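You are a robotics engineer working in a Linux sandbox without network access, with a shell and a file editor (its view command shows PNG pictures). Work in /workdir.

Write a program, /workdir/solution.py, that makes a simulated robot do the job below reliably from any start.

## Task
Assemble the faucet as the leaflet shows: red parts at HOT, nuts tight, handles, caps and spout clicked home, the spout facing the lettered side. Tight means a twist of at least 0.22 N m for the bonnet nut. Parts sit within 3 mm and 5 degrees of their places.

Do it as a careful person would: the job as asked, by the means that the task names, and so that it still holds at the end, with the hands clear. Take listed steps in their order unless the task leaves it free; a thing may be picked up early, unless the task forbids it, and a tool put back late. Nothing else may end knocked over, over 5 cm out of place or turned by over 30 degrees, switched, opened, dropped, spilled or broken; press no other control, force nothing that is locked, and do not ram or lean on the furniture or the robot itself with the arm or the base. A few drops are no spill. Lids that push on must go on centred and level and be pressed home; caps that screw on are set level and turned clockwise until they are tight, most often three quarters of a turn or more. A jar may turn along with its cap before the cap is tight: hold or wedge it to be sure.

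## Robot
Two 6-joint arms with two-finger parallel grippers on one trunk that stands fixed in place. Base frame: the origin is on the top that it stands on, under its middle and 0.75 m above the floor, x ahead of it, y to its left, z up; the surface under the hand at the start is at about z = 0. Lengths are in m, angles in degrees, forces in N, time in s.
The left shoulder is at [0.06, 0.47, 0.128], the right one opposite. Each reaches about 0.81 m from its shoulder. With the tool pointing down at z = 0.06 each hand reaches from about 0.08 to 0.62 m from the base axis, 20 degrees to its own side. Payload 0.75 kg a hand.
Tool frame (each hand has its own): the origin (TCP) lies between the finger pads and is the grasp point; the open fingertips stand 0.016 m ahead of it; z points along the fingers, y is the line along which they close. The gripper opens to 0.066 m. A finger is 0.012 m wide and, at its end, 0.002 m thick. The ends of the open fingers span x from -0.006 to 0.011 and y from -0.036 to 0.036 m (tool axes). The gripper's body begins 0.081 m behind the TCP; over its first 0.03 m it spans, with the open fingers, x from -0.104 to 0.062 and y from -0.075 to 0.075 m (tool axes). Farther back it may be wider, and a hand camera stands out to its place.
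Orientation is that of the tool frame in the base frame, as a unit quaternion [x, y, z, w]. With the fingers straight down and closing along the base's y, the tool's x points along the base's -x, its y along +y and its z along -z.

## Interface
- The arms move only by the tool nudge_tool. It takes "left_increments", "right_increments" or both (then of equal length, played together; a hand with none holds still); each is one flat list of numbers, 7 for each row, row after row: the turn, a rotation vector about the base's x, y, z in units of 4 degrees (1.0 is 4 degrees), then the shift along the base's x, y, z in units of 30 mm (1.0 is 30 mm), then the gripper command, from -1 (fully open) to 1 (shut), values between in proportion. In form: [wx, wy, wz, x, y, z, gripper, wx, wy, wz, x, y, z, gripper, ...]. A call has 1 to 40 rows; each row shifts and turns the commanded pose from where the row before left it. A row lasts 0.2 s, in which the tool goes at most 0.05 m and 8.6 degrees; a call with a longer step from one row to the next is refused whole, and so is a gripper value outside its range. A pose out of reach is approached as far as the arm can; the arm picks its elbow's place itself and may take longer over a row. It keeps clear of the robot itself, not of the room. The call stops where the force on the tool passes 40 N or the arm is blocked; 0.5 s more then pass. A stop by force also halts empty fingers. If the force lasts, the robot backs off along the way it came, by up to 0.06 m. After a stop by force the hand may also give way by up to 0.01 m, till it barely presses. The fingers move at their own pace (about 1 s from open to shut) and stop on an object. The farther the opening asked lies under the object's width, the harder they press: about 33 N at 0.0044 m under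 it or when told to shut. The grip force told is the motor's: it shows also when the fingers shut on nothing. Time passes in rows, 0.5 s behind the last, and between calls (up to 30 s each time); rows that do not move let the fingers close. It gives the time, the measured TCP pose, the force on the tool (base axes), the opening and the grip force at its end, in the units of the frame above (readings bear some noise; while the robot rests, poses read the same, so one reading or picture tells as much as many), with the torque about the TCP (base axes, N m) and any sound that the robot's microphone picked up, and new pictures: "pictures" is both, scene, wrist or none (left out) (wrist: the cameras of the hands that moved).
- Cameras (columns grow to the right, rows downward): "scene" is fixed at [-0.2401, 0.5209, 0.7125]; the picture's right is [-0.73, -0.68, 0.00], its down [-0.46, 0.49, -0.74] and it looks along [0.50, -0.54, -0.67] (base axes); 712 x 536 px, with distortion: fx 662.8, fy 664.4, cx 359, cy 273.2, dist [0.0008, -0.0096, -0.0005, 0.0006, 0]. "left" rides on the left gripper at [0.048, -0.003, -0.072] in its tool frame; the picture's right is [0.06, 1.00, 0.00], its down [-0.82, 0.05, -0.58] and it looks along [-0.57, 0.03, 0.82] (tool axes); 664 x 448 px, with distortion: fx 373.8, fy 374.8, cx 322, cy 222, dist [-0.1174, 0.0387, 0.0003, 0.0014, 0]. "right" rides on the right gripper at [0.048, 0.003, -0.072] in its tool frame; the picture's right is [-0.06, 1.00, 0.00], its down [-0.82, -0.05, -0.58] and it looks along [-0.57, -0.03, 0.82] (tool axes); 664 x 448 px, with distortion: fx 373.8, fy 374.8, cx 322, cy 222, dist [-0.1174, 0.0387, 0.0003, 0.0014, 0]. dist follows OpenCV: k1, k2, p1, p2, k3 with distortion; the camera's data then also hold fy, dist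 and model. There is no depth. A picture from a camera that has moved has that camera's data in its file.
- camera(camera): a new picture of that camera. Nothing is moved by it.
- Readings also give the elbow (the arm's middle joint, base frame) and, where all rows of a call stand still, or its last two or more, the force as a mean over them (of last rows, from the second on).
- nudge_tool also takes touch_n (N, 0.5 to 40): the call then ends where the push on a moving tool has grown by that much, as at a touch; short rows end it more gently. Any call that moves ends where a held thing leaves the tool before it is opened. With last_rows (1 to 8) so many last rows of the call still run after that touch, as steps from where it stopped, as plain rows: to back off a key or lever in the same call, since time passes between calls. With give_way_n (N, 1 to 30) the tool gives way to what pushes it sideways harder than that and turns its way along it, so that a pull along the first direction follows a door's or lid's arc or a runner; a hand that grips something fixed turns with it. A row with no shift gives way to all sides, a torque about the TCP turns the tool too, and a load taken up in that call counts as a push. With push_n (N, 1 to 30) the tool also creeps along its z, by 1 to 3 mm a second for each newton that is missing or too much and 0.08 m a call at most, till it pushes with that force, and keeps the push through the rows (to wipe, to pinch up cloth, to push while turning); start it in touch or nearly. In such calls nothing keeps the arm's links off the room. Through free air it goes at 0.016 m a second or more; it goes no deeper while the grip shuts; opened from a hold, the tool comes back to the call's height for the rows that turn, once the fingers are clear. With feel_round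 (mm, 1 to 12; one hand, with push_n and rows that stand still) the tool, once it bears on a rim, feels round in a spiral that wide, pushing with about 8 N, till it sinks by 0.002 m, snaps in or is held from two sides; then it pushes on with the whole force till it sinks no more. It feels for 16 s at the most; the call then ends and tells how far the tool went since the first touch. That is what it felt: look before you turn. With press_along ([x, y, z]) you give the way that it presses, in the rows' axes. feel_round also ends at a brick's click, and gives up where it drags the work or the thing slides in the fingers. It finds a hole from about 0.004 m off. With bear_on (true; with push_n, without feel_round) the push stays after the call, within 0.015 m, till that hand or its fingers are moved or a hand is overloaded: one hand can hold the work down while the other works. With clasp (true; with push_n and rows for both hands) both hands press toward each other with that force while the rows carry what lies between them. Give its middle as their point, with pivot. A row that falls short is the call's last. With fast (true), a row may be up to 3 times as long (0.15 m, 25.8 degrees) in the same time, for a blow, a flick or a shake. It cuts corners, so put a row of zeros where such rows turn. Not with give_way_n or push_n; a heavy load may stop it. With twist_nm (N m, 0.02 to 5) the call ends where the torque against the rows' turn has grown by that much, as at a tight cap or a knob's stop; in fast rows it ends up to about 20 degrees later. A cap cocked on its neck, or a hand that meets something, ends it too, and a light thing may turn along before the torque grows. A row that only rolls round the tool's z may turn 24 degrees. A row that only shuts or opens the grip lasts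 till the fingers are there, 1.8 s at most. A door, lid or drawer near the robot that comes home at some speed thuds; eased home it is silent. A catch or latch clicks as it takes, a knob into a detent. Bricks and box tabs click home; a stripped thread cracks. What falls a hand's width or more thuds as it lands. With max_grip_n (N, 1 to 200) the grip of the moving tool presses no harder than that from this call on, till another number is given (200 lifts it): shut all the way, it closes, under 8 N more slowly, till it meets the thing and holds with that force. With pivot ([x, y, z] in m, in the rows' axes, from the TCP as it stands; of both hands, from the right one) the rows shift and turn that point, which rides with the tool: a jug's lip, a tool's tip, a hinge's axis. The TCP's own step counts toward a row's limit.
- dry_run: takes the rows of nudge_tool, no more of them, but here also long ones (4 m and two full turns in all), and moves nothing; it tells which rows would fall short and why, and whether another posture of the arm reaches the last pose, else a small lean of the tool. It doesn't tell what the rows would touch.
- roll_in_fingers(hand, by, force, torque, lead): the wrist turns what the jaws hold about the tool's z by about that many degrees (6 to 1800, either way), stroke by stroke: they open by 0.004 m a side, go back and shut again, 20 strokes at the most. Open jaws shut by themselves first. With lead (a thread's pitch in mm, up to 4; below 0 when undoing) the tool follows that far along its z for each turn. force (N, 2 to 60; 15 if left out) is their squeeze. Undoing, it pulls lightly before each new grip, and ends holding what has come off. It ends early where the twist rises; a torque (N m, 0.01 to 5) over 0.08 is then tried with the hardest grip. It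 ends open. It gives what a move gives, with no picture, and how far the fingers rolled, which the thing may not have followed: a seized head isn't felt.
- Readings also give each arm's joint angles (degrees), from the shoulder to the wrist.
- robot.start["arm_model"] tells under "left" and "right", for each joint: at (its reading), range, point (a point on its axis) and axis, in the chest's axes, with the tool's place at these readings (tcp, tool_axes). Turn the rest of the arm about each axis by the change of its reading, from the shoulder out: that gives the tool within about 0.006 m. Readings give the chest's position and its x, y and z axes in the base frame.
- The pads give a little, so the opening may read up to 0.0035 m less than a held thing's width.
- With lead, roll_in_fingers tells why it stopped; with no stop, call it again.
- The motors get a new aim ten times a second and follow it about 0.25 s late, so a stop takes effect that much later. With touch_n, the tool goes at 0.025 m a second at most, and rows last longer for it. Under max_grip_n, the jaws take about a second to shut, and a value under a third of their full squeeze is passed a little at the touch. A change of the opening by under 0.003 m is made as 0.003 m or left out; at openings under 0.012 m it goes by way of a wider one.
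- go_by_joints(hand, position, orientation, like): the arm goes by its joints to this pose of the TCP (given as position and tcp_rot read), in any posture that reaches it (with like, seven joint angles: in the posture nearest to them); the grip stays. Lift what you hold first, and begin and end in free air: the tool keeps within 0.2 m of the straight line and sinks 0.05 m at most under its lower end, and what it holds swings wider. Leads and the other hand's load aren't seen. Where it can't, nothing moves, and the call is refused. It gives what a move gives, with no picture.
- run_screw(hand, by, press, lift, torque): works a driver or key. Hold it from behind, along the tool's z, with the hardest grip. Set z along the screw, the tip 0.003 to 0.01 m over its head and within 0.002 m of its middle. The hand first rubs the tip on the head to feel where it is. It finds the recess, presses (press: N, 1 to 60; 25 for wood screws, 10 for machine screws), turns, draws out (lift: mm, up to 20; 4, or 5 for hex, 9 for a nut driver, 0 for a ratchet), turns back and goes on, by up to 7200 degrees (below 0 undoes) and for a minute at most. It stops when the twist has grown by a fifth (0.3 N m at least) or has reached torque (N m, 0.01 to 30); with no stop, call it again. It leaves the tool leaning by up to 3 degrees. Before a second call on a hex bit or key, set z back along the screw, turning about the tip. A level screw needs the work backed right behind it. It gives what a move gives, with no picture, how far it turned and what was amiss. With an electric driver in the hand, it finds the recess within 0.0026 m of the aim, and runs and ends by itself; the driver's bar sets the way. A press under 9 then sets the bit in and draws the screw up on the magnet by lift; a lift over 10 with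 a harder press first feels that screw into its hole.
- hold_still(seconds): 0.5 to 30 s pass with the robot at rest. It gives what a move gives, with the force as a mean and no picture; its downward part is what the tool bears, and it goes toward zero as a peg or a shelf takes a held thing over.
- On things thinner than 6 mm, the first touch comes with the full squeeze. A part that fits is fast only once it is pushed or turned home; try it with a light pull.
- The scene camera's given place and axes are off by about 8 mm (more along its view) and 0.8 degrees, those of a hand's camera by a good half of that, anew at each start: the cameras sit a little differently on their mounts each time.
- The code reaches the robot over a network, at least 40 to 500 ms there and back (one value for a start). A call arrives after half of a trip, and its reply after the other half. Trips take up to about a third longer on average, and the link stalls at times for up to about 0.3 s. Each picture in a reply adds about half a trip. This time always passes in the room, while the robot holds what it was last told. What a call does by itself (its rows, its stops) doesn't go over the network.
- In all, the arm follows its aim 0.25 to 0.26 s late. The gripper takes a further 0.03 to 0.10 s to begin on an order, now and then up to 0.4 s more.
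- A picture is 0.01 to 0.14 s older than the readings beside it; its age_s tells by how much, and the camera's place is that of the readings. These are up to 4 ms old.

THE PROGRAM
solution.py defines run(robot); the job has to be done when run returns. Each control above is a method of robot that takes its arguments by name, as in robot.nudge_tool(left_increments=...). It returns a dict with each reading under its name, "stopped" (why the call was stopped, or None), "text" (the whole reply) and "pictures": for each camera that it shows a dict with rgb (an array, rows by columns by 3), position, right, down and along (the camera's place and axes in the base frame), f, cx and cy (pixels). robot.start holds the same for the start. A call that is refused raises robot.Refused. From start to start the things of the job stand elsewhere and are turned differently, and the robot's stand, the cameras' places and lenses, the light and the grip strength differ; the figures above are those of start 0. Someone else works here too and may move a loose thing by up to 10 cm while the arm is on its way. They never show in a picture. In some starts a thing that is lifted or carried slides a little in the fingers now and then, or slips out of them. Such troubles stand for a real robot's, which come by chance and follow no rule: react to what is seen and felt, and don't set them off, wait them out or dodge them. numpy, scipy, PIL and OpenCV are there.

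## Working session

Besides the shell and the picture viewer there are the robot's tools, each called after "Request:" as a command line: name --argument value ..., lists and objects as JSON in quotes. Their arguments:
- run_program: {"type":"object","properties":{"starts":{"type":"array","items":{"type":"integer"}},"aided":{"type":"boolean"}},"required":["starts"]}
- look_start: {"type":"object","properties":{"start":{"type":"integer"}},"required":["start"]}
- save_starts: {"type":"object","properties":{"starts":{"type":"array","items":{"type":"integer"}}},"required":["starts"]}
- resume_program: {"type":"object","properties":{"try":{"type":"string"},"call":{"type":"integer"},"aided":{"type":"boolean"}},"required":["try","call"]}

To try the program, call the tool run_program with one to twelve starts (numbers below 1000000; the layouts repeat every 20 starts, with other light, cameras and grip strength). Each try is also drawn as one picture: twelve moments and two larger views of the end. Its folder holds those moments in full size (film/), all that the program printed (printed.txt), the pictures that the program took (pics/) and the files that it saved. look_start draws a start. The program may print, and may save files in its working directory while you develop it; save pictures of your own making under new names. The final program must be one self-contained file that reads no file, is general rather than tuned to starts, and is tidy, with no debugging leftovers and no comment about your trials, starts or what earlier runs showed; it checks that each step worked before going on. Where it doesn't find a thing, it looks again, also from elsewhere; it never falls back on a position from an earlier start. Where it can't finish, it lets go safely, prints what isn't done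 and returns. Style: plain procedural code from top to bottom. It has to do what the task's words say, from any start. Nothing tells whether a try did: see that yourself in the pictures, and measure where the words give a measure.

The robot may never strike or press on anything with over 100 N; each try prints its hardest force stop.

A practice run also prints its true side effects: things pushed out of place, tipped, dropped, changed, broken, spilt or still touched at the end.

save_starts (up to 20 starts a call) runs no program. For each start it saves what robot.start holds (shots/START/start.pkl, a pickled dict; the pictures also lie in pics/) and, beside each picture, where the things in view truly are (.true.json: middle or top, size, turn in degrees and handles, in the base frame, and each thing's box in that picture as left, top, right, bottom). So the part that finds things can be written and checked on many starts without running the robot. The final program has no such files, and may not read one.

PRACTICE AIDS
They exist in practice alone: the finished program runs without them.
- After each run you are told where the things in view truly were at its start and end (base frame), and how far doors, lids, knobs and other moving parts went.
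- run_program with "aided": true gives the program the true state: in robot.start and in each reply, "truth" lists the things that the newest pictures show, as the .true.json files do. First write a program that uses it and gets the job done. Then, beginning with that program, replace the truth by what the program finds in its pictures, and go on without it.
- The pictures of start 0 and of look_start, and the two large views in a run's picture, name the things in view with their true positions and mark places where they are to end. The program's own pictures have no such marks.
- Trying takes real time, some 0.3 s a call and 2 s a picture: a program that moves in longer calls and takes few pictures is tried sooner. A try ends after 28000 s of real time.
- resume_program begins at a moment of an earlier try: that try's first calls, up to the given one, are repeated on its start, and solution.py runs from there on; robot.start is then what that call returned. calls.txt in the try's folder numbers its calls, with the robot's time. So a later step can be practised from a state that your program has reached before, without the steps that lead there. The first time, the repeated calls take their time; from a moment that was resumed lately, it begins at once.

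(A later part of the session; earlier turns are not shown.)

```bash
cd /workdir && wc -l src/* && tail -n 80 runs/024_start0/dev.txt | cut -c1-260
```

```text
   90 src/10_geom.py
  223 src/20_arm.py
  141 src/30_see.py
  164 src/40_body.py
  129 src/45_parts.py
  175 src/50_paths.py
   38 src/55_calib.py
  215 src/60_find.py
  140 src/65_plan.py
  137 src/70_grasp.py
  162 src/75_mount.py
   99 src/90_main.py
 1713 total
[380 t666]    sink 0.0 [ 1.16  1.01 35.47  0.36 -0.36 -0.26] F[1.6 0.9 1.2] M[-0.07  0.07  0.02] w36.7 g32.7
[381 t667]    sink 3.0 [ 1.82 -1.33 32.09 -0.38 -0.42 -0.01] F[ 0.2  0.  -0.1] M[ 0.06 -0.03 -0.03] w36.7 g32.7
[382 t668]    sink 0.0 [ 0.88  0.33 28.06  0.2  -0.26 -0.07] F[0.7 1.7 0.1] M[-0.07  0.05  0.03] w36.7 g32.9
[383 t669]    sink 0.0 [ 0.93  0.46 25.96  0.31 -0.39 -0.16] F[ 0.9  1.  -0.3] M[-0.1   0.06  0.05] w36.7 g33.1
[384 t670]    sink 0.0 [ 1.02  0.69 23.74  0.37 -0.49 -0.13] F[0.7 0.5 0.6] M[-0.09  0.03  0.01] w36.7 g32.7
[385 t671]    sink 0.0 [ 0.48  1.06 21.11  0.41 -0.24 -0.07] F[0.2 0.6 0.3] M[-0.06  0.02 -0.01] w36.7 g32.8
[386 t672]    sink 0.0 [ 1.07  1.31 18.3   0.38 -0.28 -0.16] F[0.2 0.3 1. ] M[-0.06  0.03  0.02] w36.7 g32.6
[387 t673]    sink 0.0 [ 1.23  0.9  15.07  0.32 -0.34 -0.21] F[0.2 0.6 0.7] M[-0.06  0.04  0.02] w36.7 g33.0
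[388 t674]    sink 0.0 [ 0.89  1.34 12.45  0.44 -0.3   0.08] F[0.2 0.5 0.5] M[0.01 0.   0.02] w36.7 g33.5
[389 t676]    sink 0.0 [ 0.8   0.95  9.34  0.31 -0.25 -0.1 ] F[-0.3  0.2  0.6] M[0.02 0.   0.  ] w36.7 g32.9
[390 t676]    sink 0.0 [ 0.28  0.46  7.06  0.49 -0.28  0.3 ] F[1.3 0.5 0.8] M[-0.07  0.09  0.01] w36.7 g32.9
[391 t678]    sink 0.0 [ 0.21  0.44  4.62  0.46 -0.33  0.  ] F[1.3 1.1 3. ] M[-0.05 -0.01  0.04] w36.7 g32.3
[392 t679]    sink 0.0 [ 0.21  0.44  4.62  0.46 -0.33  0.  ] F[0.5 0.8 6.3] M[-0.08 -0.04  0.04] w36.7 g32.4
[393 t680]    sink 3.0 [ 0.88 -0.69  4.39  0.19 -0.46  0.14] F[-2.1 -0.8  4.8] M[ 0.04 -0.03 -0.06] w36.7 g32.9
[394 t681]    sink 6.0 [ 2.42 -1.52  3.08 -0.23 -0.95  0.46] F[-1.   0.   4.4] M[ 0.1  -0.03  0.  ] w36.7 g33.1
[395 t682]    sink 3.0 [ 2.63 -1.26  2.67 -0.09 -0.58  0.05] F[1.2 2.3 2.7] M[ 0.   -0.07 -0.01] w36.7 g32.9
[396 t683]    sink 6.0 [ 2.59 -0.77  0.86 -0.05 -1.01  0.26] F[2.1 6.2 6. ] M[ 0.15  0.11 -0.06] w36.7 g32.5
[401 t691] body 0.92 169 [ 0.78  0.59  0.02 -0.    0.01  0.02]
[403 t723] rolled 360.0 4 [ 0.39  0.33 -0.63 -0.67  0.42  2.18] F[-1.3 -1.6  0. ] M[ 0.04 -0.06  0.03] w56.9 g0.1
[406 t726] body 0.93 165 [-0.13 -0.56 -0.04  0.01  0.01  0.09]
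[416 t765] rolled 360.0 4 [-1.01  0.85 -7.86  0.74 -0.21  1.56] F[-1.3 -1.6 -1.6] M[0.   0.03 0.01] w56.7 g0.1
[419 t767] body 0.92 164 [-0.95 -0.25 -0.04  0.    0.01 -0.48]
[425 t803] rolled 360.0 4 [-0.46 -0.17 -9.67  1.98 -0.94  1.98] F[ 0.8  2.3 -0.1] M[-0.06  0.    0.  ] w56.7 g0.1
[428 t806] body 0.92 168 [ 0.19  0.17 -0.02  0.01  0.   -0.  ]
[431 t822]    >> roll_in_fingers the twist at the wrist rose to the torque asked for None
[431 t822] rolled 17.0 2 [ -0.82  -0.41  -1.97  -0.48   0.72 -23.52] F[-1.  -0.3  0.4] M[ 0.   -0.02 -0.01] w55.8 g0.2
[434 t826] body 0.94 165 [-0.09  0.04 -0.06  0.02  0.01 -0.01]
[440 t845]    >> roll_in_fingers the twist at the wrist rose to the torque asked for None
[440 t845] rolled 0.0 2 [-0.19 -0.72 -5.72  0.93 -0.57 -6.88] F[1.1 0.6 0.4] M[-0.08  0.05 -0.03] w55.8 g0.1
[445 t853] body 0.92 286 [-0.01 -0.12 -0.01 -0.01 -0.   -0.01]
[445 t853] measure nut 0.71 [-0.09 -0.77  0.46 -0.8   0.38 -3.26] [72, 78, 76, -31, -25, -38] TRUTH d[-1.  -0.3  0. ] tilt 0 yaw 23.0
[445 t853] RESULT nut cold False 0.5 0.9 -3.3
[445 t853] CHECKPOINT step4 445
[445 t853] PLAN sleeve middle right 4.8 tilt 10 at [ 0.2  -0.39  0.01] to None
[449 t861] refit sleeve 0.67 [ 0.01  0.31 -5.51  0.   -0.   -7.98] tilt 0
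[455 t867] at grasp [ 0.01 -0.3  -0.2   0.07 -0.38  0.17] F[-0.9  0.4 -1.2] M[ 0.02 -0.08  0.02] w60.8 g0.1
[456 t869] shut [ 0.85  0.29  0.78  0.25 -0.6  -0.07] F[ 0.6  1.3 -0.2] M[ 0.    0.05 -0.01] w40.5 g32.7
[458 t871] held 0.59 LOOSE [ 1.6   0.01 -4.51  0.04  0.5   0.14] [2, 25, -5, 3] F[ 0.3 -0.6 -3.3] M[ 0.04 -0.09  0.  ] w40.5 g33.2 TRUTH d[ 0.  -0.7  0.1] tilt 1 vs 0
[460 t880] held 0.59 firm [ 0.21 -0.03  0.53 -0.12  3.5  -0.09] [32, 29, 29, 29] F[-1.9 -4.4 -1.1] M[0.06 0.03 0.02] w40.5 g32.9 TRUTH d[-0.5  0.2 -0.6] tilt 3 vs 3
[460 t880] body 0.54 68 [0.06 1.22 0.01 0.01 0.01 0.34]
[470 t889]    sink 0.0 [-0.52  1.91 32.71  0.19  0.29  0.08] F[2.1 3.2 0.1] M[-0.09 -0.03 -0.02] w40.5 g32.8
[471 t890]    sink 0.0 [ 0.04  1.73 31.48  0.28  0.17  0.12] F[0.4 2.5 0.2] M[-0.05  0.02  0.06] w40.5 g33.2
[472 t891]    sink 0.0 [-0.08  1.61 30.47  0.28  0.16  0.19] F[1.2 2.4 0.4] M[-0.09  0.07  0.  ] w40.5 g32.4
[473 t892]    sink 3.0 [-0.68  0.28 27.92  0.06  0.22  0.14] F[ 0.8  1.  -0.8] M[ 0.09 -0.04  0.05] w40.5 g33.1
[474 t893]    sink 0.0 [ 0.41  0.24 24.56  0.12 -0.13  0.15] F[0.4 0.5 2.3] M[-0.11  0.03  0.02] w40.5 g33.1
[475 t894]    sink 0.0 [ 0.7  -0.13 15.98 -0.59  0.35 -0.02] F[1.  0.1 1.6] M[-0.1  -0.02  0.  ] w40.5 g32.5
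[476 t895]    sink 0.0 [ 0.97 -0.15 12.26 -0.33  0.18 -0.09] F[0.6 2.1 1.1] M[-0.11  0.04 -0.04] w40.5 g32.0
[477 t897]    sink 0.0 [ 0.69 -0.55  8.44 -0.09  0.14 -0.24] F[2.5 2.7 1.5] M[-0.08  0.01 -0.05] w40.5 g32.7
[478 t898]    sink 0.0 [ 0.69 -0.81  4.69  0.04 -0.12  0.07] F[0.8 0.7 0.1] M[-0.06  0.01 -0.01] w40.5 g33.0
[479 t899]    sink 0.0 [ 0.33 -0.83  1.07  0.15 -0.07  0.02] F[-1.4 -3.6  7.9] M[ 0.05 -0.2  -0.01] w40.6 g32.7
[480 t900]    sink 0.0 [ 0.24 -0.83  0.81  0.14 -0.06  0.02] F[-1.8 -5.2  6.3] M[-0.09 -0.18 -0.02] w40.5 g32.5
[481 t900]    sink 3.0 [ 0.29 -0.66  0.67  0.16  0.06 -0.13] F[-0.7 -3.8  9.1] M[-0.12 -0.23 -0.01] w40.5 g32.9
[482 t901]    sink 6.0 [ 0.26 -0.58  0.58  0.16  0.05 -0.17] F[-0.5 -4.4 12. ] M[-0.14 -0.24 -0.04] w40.5 g32.6
[489 t912] body 0.57 162 [-0.07 -1.5   0.05 -0.02  0.02 -0.37]
[489 t912] measure sleeve 0.58 [-0.29  0.85  0.46 -0.54 -0.51 -1.93] [58, 60, 58, 2, -38, -16] TRUTH d[-1.   0.  -0.5] tilt 0 yaw 204.0
[489 t912] RESULT sleeve middle False 0.5 0.7 -1.9
[489 t912] CHECKPOINT step5 489
[489 t912] PLAN bell hot left 1.5 tilt 11 at [0.16 0.32 0.01] to None
[493 t927] Traceback (most recent call last):
  File "/workdir/devrun.py", line 107, in guarded
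    try: f(*a)
         ~^^^^
  File "/workdir/prog.py", line 1705, in run
    work(0)
    ~~~~^^^
  File "/workdir/prog.py", line 1710, in work
    mount(*step)
    ~~~~~^^^^^^^
  File "/workdir/prog.py", line 1692, in mount
    hand = fetch(kind, colour, boss)
  File "/workdir/prog.py", line 1682, in fetch
    if approach(part, move):
       ~~~~~~~~^^^^^^^^^^^^
  File "/workdir/prog.py", line 1386, in approach
    travel(hand, backed(T, 0.06))
    ~~~~~~^^^^^^^^^^^^^^^^^^^^^^^
  File "/workdir/prog.py", line 879, in travel
    raise Trouble("the %s arm has no free way" % hand)
prog.Trouble: the left arm has no free way
```

```bash
cd /workdir && cat src/10_geom.py src/20_arm.py src/30_see.py
```

```text
from types import SimpleNamespace

import cv2
import numpy as np
from scipy.spatial.transform import Rotation

MM = 0.001
UP = np.array([0.0, 0.0, 1.0])
HANDS = ("left", "right")
SIDE = {"left": 1, "right": -1}
S = SimpleNamespace()  # what the program knows about the robot and the work


class Trouble(Exception):
    """A step did not work; another attempt may mend it."""


# ---------------------------------------------------------------- geometry

def unit(v):
    v = np.asarray(v, float)
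    return v / (np.linalg.norm(v, axis=-1, keepdims=True) + 1e-12)


def spin(axis, degrees):
    """Rotation matrix about an axis."""
    x, y, z = unit(axis)
    k = np.array([[0, -z, y], [z, 0, -x], [-y, x, 0]])
    a = np.radians(degrees)
    return np.eye(3) + np.sin(a) * k + (1 - np.cos(a)) * k @ k


def pose(position, rotation=np.eye(3)):
    T = np.eye(4)
    T[:3, :3], T[:3, 3] = rotation, position
    return T


def inverse(T):
    return pose(-T[:3, :3].T @ T[:3, 3], T[:3, :3].T)


def apply(T, points):
    return np.asarray(points) @ T[:3, :3].T + T[:3, 3]


def shifted(T, offset):
    return pose(T[:3, 3] + offset, T[:3, :3])


def twist(x):
    """Pose from a shift and a rotation vector."""
    return pose(x[:3], Rotation.from_rotvec(x[3:]).as_matrix())


def difference(A, B):
    """Shift and rotation vector, in base axes, that lead from pose A to pose B."""
    return np.r_[B[:3, 3] - A[:3, 3], Rotation.from_matrix(B[:3, :3] @ A[:3, :3].T).as_rotvec()]


def nudged(T, x):
    """T shifted, and turned about its own origin, in base axes."""
    return pose(T[:3, 3] + x[:3], Rotation.from_rotvec(x[3:]).as_matrix() @ T[:3, :3])


def angle(a, b):
    return np.degrees(np.arccos(np.clip(unit(a) @ unit(b), -1, 1)))


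def swing(a, b):
    """The smallest rotation that turns direction a into direction b."""
    axis = np.cross(a, b)
    if np.linalg.norm(axis) < 1e-9:
        axis = np.cross(a, [0.3, 0.9, 0.1])
    return spin(axis, angle(a, b))


def heading(v):
    return np.degrees(np.arctan2(v[1], v[0]))


def wrapped(degrees, period=360.0):
    return (degrees + period / 2) % period - period / 2


def facing(yaw, pitch=0.0):
    """Tool pointing down with its camera looking along yaw; pitch raises the fingers that way."""
    return spin(UP, yaw) @ spin([0, 1, 0], 180.0 - pitch)


# ---------------------------------------------------------------- the arms

JOINTS = [0, 1, 3, 4, 5, 6]
LAG = np.radians([0.14, 1.0, 0.33, 0.15, 0.21, 0.14])  # how far each joint trails its command
EFFORT = np.radians([0.7, 0.6, 0.8, 1.5, 1.2, 1.5]) ** -2  # reluctance to use each joint for a fine correction
STIFFNESS = np.array([43.0, 265.0, 227.0, 10.4, 37.0, 10.4])  # N m per radian
LIMITS = np.radians([[-58, 74], [-100, 67], [20, 174], [-100, 100], [15, 122], [-168, 168]])  # for planning
CRANK = np.arctan2(0.0595, 0.3)  # the elbow's offset from the upper arm's line
OPEN = 0.066


def load_arm(start, hand):
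    """Joint axes, limits and camera mount of one arm, with an empty calibration."""
    model, chest = start["arm_model"][hand], np.array(start["chest position"])
    axes = unit(np.array(model["axis"])[JOINTS])
    tool = Rotation.from_matrix(np.array(model["tool_axes"]).T).as_matrix()
    cross = np.array([[[0, -z, y], [z, 0, -x], [-y, x, 0]] for x, y, z in axes])
    picture = start["pictures"][hand]
    camera = np.array([picture["right"], picture["down"], picture["along"]]).T
    arm = SimpleNamespace(
        zero=np.radians(model["at"])[JOINTS], limits=np.radians(model["range"])[JOINTS],
        points=np.array(model["point"])[JOINTS] + chest, axes=axes, cross=cross, square=cross @ cross,
        tool=pose(np.array(model["tcp"]) + chest, tool), error=np.zeros(12), lead=np.zeros(6),
        opening=OPEN, held=None, grip=np.eye(4))
    arm.q = arm.zero.copy()
    arm.mount = inverse(arm.tool) @ pose(picture["position"], Rotation.from_matrix(camera).as_matrix())
    return arm


def forward(hand, q):
    """Tool pose at joint angles q, and a point on and the direction of each joint's axis."""
    arm = S.arm[hand]
    a = (q - arm.zero)[:, None, None]
    turns = np.eye(3) + np.sin(a) * arm.cross + (1 - np.cos(a)) * arm.square
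    R, t = np.eye(3), np.zeros(3)
    points, axes = np.empty((6, 3)), np.empty((6, 3))
    for i in range(6):
        points[i], axes[i] = R @ arm.points[i] + t, R @ arm.axes[i]
        R = R @ turns[i]
        t = points[i] - R @ arm.points[i]
    return pose(t, R) @ arm.tool, points, axes


def jacobian(T, points, axes):
    return np.r_[np.cross(axes, T[:3, 3] - points).T, axes.T]


def tool_pose(hand, q=None):
    """Where the tool truly is when the joints read q."""
    arm = S.arm[hand]
    return forward(hand, (arm.q if q is None else q) + arm.error[:6])[0]


def camera_mount(hand):
    arm = S.arm[hand]
    return arm.mount @ twist(arm.error[6:])


def solve_arm(hand, T, near):
    """Joint readings near the given ones that truly put the tool at T; None if there are none."""
    arm = S.arm[hand]
    q = near + arm.error[:6]
    for _ in range(25):
        F, points, axes = forward(hand, q)
        miss = difference(F, T)
        if np.abs(miss).max() < 2e-5:
            q = q - arm.error[:6]
            inside = (q > arm.limits[:, 0] + 0.05) & (q < arm.limits[:, 1] - 0.05)
            return q if inside.all() and q[2] > np.radians(20) else None
        J = jacobian(F, points, axes)
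        step = np.linalg.solve(J.T @ J + 1e-5 * np.eye(6), J.T @ miss)
        q = q + step * min(1.0, 0.5 / np.abs(step).max())
    return None


def postures(hand, poses):
    """For a stack of tool poses: joint readings with the elbow up, which of them the arm can take, elbows and wrists."""
    arm = S.arm[hand]
    shoulder, sense = arm.points[1], arm.axes[0, 2]
    upper, fore, tool = np.linalg.norm(np.diff([shoulder, arm.points[2], arm.points[4], arm.tool[:3, 3]], axis=0), axis=1)
    wrist = poses[:, :3, 3] - tool * poses[:, :3, 2]
    x, y, z = (wrist - shoulder).T
    bearing, slope, span = np.arctan2(y, x), np.arctan2(np.hypot(x, y), z), np.sqrt(x * x + y * y + z * z)
    first = slope - np.arccos(np.clip((upper ** 2 + span ** 2 - fore ** 2) / (2 * upper * span), -1, 1))
    second = slope + np.arccos(np.clip((fore ** 2 + span ** 2 - upper ** 2) / (2 * fore * span), -1, 1))
    elbow = shoulder + upper * np.c_[np.sin(first) * np.cos(bearing), np.sin(first) * np.sin(bearing), np.cos(first)]
    M = Rotation.from_euler("ZY", np.c_[bearing, second]).as_matrix().transpose(0, 2, 1) @ poses[:, :3, :3]
    q = np.c_[sense * bearing, first - CRANK, second - first + CRANK, sense * np.arctan2(M[:, 1, 2], M[:, 0, 2]),
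              np.arccos(np.clip(M[:, 2, 2], -1, 1)), sense * np.arctan2(M[:, 2, 1], -M[:, 2, 0])] - arm.error[:6]
    return q, (span < 0.596) & (q > LIMITS[:, 0]).all(1) & (q < LIMITS[:, 1]).all(1), elbow, wrist


def posture(hand, T):
    """Joint readings for one tool pose; None if it is out of reach."""
    q, possible = postures(hand, T[None])[:2]
    return q[0] if possible[0] else None


def take_readings(reply):
    """Refine each arm's rounded joint angles with its finer position reading."""
    S.reply = reply
    for hand, arm in S.arm.items():
        q = np.radians(reply[hand + "_joint angles"])[JOINTS]
        T = pose(reply[hand + "_position"], Rotation.from_quat(reply[hand + "_tcp_rot"]).as_matrix())
        F, points, axes = forward(hand, q)
        J, weight = jacobian(F, points, axes), np.array([30.0, 30.0, 30.0, 0.7, 0.7, 0.7])
        arm.q = q + np.linalg.solve(J.T * weight @ J + np.eye(6), J.T * weight @ difference(F, T))
        arm.width = reply[hand + "_grip_width"]


def grip_value(hand):
    return float(np.clip(1 - 2 * S.arm[hand].opening / OPEN, -1, 1))


def send(hand, commands, **options):
    """Run joint commands as rows; the arm's lead keeps account of how far its command lies ahead of it."""
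    arm = S.arm[hand]
    command = arm.q + arm.lead
    for first in range(0, len(commands), 40):
        rows = []
        for goal in commands[first:first + 40]:
            step = difference(forward(hand, command)[0], forward(hand, goal)[0])
            rows += [*(np.degrees(step[3:]) / 4), *(step[:3] / 0.03), grip_value(hand)]
            command = goal
        reply = S.robot.nudge_tool(**{hand + "_increments": [float(x) for x in rows]}, **options)
        take_readings(reply)
        if "out of reach" in reply["text"] and not reply["stopped"]:
            reply["stopped"] = "out of reach"
        arm.lead = np.zeros(6) if reply["stopped"] else command - arm.q
        if reply["stopped"]:
            break
    return reply


def play(hand, path, contact=False, force=0.0, **options):
    """Follow a path of joint readings, each command leading its joint by the friction lag, and press down with a force."""
    arm = S.arm[hand]
    q, lead, commands = arm.q, np.clip(arm.lead, -LAG, LAG), []
    if np.abs(arm.lead - lead).max() > np.radians(0.5) and not force:
        commands = swept(hand, q + arm.lead, q + lead)
    load = jacobian(*forward(hand, q + arm.error[:6]))[2] * -force / STIFFNESS
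    for goal in path:
        lead = np.clip(lead + 8 * (goal - q), -LAG, LAG)
        commands.append(goal + lead + load)
        q = goal
    reply = send(hand, commands, **options)
    if not contact:
        arm.lead = np.clip(arm.lead, -LAG, LAG)
    return reply


def stay(hand, rows=1, **options):
    """Keep the arm's command as it is."""
    arm = S.arm[hand]
    return send(hand, [arm.q + arm.lead] * rows, **options)


def felt(hand):
    return np.array(S.reply.get(hand + "_mean force", S.reply[hand + "_contact_force"]))


def relax(hand):
    """Take the load off the arm where it stands."""
    arm = S.arm[hand]
    return send(hand, swept(hand, arm.q + arm.lead, arm.q))


def straight(hand, A, B, near, step=0.02, turn=5.0):
    """Joint readings along the straight line from pose A to pose B; None if it leaves the reach."""
    d = difference(A, B)
    count = int(max(1, np.ceil(np.linalg.norm(d[:3]) / step), np.ceil(np.degrees(np.linalg.norm(d[3:])) / turn)))
    path = []
    for k in range(1, count + 1):
        near = solve_arm(hand, nudged(A, d * k / count), near)
        if near is None:
            return None
        path.append(near)
    return path


def swept(hand, start, goal):
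    """Joint readings evenly spaced from start to goal, each within a row of the one before."""
    poses = [forward(hand, q)[0] for q in np.linspace(start, goal, 7)]
    steps = np.array([difference(A, B) for A, B in zip(poses, poses[1:])])
    rows = 6 * max(np.linalg.norm(steps[:, :3], axis=1).max() / 0.03, np.linalg.norm(steps[:, 3:], axis=1).max() / 0.1)
    return list(np.linspace(start, goal, int(rows) + 2)[1:])


def glide(hand, T, step=0.02, turn=5.0, **options):
    """Move the tool in a straight line to T."""
    path = straight(hand, tool_pose(hand), T, S.arm[hand].q, step, turn)
    if path is None:
        raise Trouble("a place is out of the %s arm's reach" % hand)
    return play(hand, path, **options)


def settle(hand, T, within=0.7 * MM, height=1.5 * MM, point=np.zeros(3), tries=10):
    """Correct the pose until the given point of the tool lies where T puts it, sparing the stiff joints."""
    arm = S.arm[hand]
    for _ in range(tries):
        now, joints, axes = forward(hand, arm.q + arm.error[:6])
        miss = difference(now @ pose(point), T @ pose(point))
        if np.hypot(*miss[:2]) < within and abs(miss[2]) < height and np.linalg.norm(miss[3:]) < np.radians(1.2):
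            return True
        scale = 1 / np.array([within, within, 1.5 * height, 0.025, 0.025, 0.025])
        J, miss = jacobian(now @ pose(point), joints, axes) * scale[:, None], miss * scale
        change = np.zeros(6)
        for moving in (slice(None), None):
            if moving is None:
                moving = np.abs(change) > np.radians(0.05)
            A, change = J[:, moving], np.zeros(6)
            change[moving] = np.linalg.solve(A.T @ A + np.diag(EFFORT[moving]), A.T @ miss)
        play(hand, swept(hand, arm.q, arm.q + change))
    return False


def set_fingers(hand, opening, **options):
    """Open or shut the fingers with the arm at rest."""
    arm = S.arm[hand]
    arm.opening = opening
    return stay(hand, 3, **options)


# ---------------------------------------------------------------- pictures and edges

ANY = (0.0, 0.0, 0.0)  # an edge whose colours on either side are not known
FINGER = np.array([[-1.39, -0.07, 16.36], [6.0, -0.07, 16.35], [-25.48, 6.73, -50.05],
                   [8.54, 1.85, 16.0], [16.06, 18.78, -21.79]]) * MM


def project(view, points):
    """Pixels at which the view's camera sees points of the base frame."""
    X = (np.asarray(points) - view.camera[:3, 3]) @ view.camera[:3, :3]
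    depth = np.maximum(X[..., 2], 1e-3)
    x, y = X[..., 0] / depth, X[..., 1] / depth
    k1, k2, p1, p2, k3 = view.dist
    r = np.minimum(x * x + y * y, 2.0)
    gain = 1 + r * (k1 + r * (k2 + r * k3))
    x, y = x * gain + 2 * p1 * x * y + p2 * (r + 2 * x * x), y * gain + p1 * (r + 2 * y * y) + 2 * p2 * x * y
    return np.stack([view.K[0, 0] * x + view.K[0, 2], view.K[1, 1] * y + view.K[1, 2]], -1)


def on_level(view, pixels, z):
    """Where the rays through these pixels meet the level z."""
    flat = cv2.undistortPointsIter(np.asarray(pixels, float).reshape(-1, 1, 2), view.K, view.dist,
                                   None, None, (3, 20, 1e-7)).reshape(-1, 2)
    rays = np.c_[flat, np.ones(len(flat))] @ view.camera[:3, :3].T
    return view.camera[:3, 3] + rays * ((z - view.camera[2, 3]) / np.minimum(rays[:, 2], -1e-3))[:, None]


def sample(image, pixels):
    grid = pixels.reshape(len(pixels), -1, 2).astype(np.float32)
    values = cv2.remap(image, grid[..., 0], grid[..., 1], cv2.INTER_LINEAR, borderMode=cv2.BORDER_REPLICATE)
    return values.reshape(pixels.shape[:-1] + image.shape[2:])


def in_sight(view, pixels):
    """Which pixels lie in the picture and are not covered by the fingers or what they hold."""
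    rows, columns = view.covered.shape
    u = np.clip(np.rint(pixels[..., 0]).astype(int), 0, columns - 1)
    v = np.clip(np.rint(pixels[..., 1]).astype(int), 0, rows - 1)
    return view.covered[v, u] == 0


def place_camera(view):
    """Set the view's camera pose and the fingers' outline from the present calibration."""
    view.tool = tool_pose(view.hand, view.q)
    view.camera = view.tool @ camera_mount(view.hand)
    view.covered = np.full(view.lab.shape[:2], 255, np.uint8)
    view.covered[4:-4, 4:-4] = 0
    tip, corner, inner, outer_tip, outer = FINGER
    beyond = outer + 0.45 * (outer - outer_tip)
    outline = np.array([inner + 0.3 * (inner - tip), tip, corner, outer_tip, beyond,
                        [0.021, 0.06, -0.043], [0.0, 0.06, -0.075]])
    dense = np.concatenate([np.linspace(a, b, 12) for a, b in zip(outline, np.roll(outline, -1, 0))])
    for side in (1, -1):
        pixels = project(view, apply(view.tool, (dense + [0, view.width / 2, 0]) * [1, side, 1]))
        polygon = [np.rint(np.clip(pixels, -2000, 2000)).astype(np.int32)]
        cv2.fillPoly(view.covered, polygon, 255)
        cv2.polylines(view.covered, polygon, True, 255, 7)
    return view


def make_view(hand, picture):
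    smooth = cv2.GaussianBlur(picture["rgb"].astype(np.float32) / 255, (0, 0), 0.8)
    K = np.array([[picture["f"], 0, picture["cx"]], [0, picture["fy"], picture["cy"]], [0, 0, 1]])
    arm = S.arm[hand]
    return place_camera(SimpleNamespace(hand=hand, q=arm.q.copy(), width=arm.width, K=K,
                                        dist=np.array(picture["dist"], float),
                                        lab=cv2.cvtColor(smooth, cv2.COLOR_RGB2Lab)))


def look(hand):
    """A new picture from a hand's camera, taken at rest."""
    reply = stay(hand, pictures="wrist")
    pictures = reply["pictures"] if hand in reply["pictures"] else S.robot.camera(camera=hand)["pictures"]
    return make_view(hand, pictures[hand])


def line_edge(a, b, count, outward, colour):
    """Rows of [point, tangent, outward direction, change of Lab colour going outward] along a line."""
    a, b = np.array(a, float), np.array(b, float)
    points = a + ((np.arange(count) + 0.5) / count)[:, None] * (b - a)
    return np.c_[points, np.tile([*unit(b - a), *outward, *colour], (count, 1))]


def ring_edge(centre, radius, count, colour):
    """The same round a level circle."""
    a = np.arange(count) * 2 * np.pi / count
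    out = np.c_[np.cos(a), np.sin(a), 0 * a]
    return np.c_[centre + radius * out, -out[:, 1], out[:, 0], 0 * a, out, np.tile(colour, (count, 1))]


def carried(T, edges):
    R = T[:3, :3].T
    return np.c_[apply(T, edges[:, :3]), edges[:, 3:6] @ R, edges[:, 6:9] @ R, edges[:, 9:]]


def edge_pixels(view, edges):
    """Pixels of edge points and their outward normals in the picture."""
    pixels = project(view, edges[:, :3])
    along = unit(project(view, edges[:, :3] + 1e-4 * edges[:, 3:6]) - pixels)
    normals = np.c_[-along[:, 1], along[:, 0]]
    outward = project(view, edges[:, :3] + 1e-4 * edges[:, 6:9]) - pixels
    return pixels, normals * np.where((outward * normals).sum(1) < 0, -1, 1)[:, None]


def match_edges(view, edges, reach, masked=True):
    """Look for each edge point along its normal, up to reach pixels away."""
    pixels, normals = edge_pixels(view, edges)
    rows, columns = view.covered.shape
    inside = (pixels > 4).all(1) & (pixels < [columns - 5, rows - 5]).all(1)
    seen = in_sight(view, pixels) if masked else inside
    edges, pixels, normals = edges[seen], pixels[seen], normals[seen]
    if len(edges) == 0:
        return SimpleNamespace(points=np.zeros((0, 3)), pixels=pixels, normals=normals, weight=np.zeros(0), tried=0)
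    s = np.arange(-reach - 1, reach + 1.01, 0.5)
    along = np.c_[-normals[:, 1], normals[:, 0]]
    grid = (pixels[:, None, None] + s[None, :, None, None] * normals[:, None, None]
            + np.array([-1.0, 0.0, 1.0])[None, None, :, None] * along[:, None, None])
    profile = sample(view.lab, grid).mean(2)
    change, s = profile[:, 2:] - profile[:, :-2], s[1:-1]
    colour = edges[:, None, 9:]
    strength = np.where(colour.any(2), (change * colour).sum(2), np.linalg.norm(change, axis=2))
    a, b, c = strength[:, :-2], strength[:, 1:-1], strength[:, 2:]
    merit = np.where((b >= a) & (b >= c), np.sqrt(np.maximum(b, 0)), 0) * np.exp(-0.7 * (s[1:-1] / reach) ** 2)
    k, i = merit.argmax(1), np.arange(len(edges))
    a, b, c = a[i, k], b[i, k], c[i, k]
    offset = s[k + 1] + 0.25 * (a - c) / np.minimum(a - 2 * b + c, -1e-6)
    found = pixels + np.clip(offset, -reach, reach)[:, None] * normals
    good = (merit[i, k] > 0) & (b > 1.2) & (in_sight(view, found) | (not masked))
    return SimpleNamespace(points=edges[good, :3], pixels=found[good], normals=normals[good],
                           weight=np.minimum(b[good] / 4, 1.0), tried=len(edges))


def misfit(view, match, points, scale):
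    """Distances in pixels of points from their edges, the gradients of these, and robust weights."""
    pixels = project(view, points)
    residual = ((pixels - match.pixels) * match.normals).sum(1)
    moved = project(view, points[None] + 1e-5 * np.eye(3)[:, None])
    gradient = ((moved - pixels) * match.normals).sum(2).T / 1e-5
    return residual, gradient, match.weight / (1 + (residual / scale) ** 2)
```

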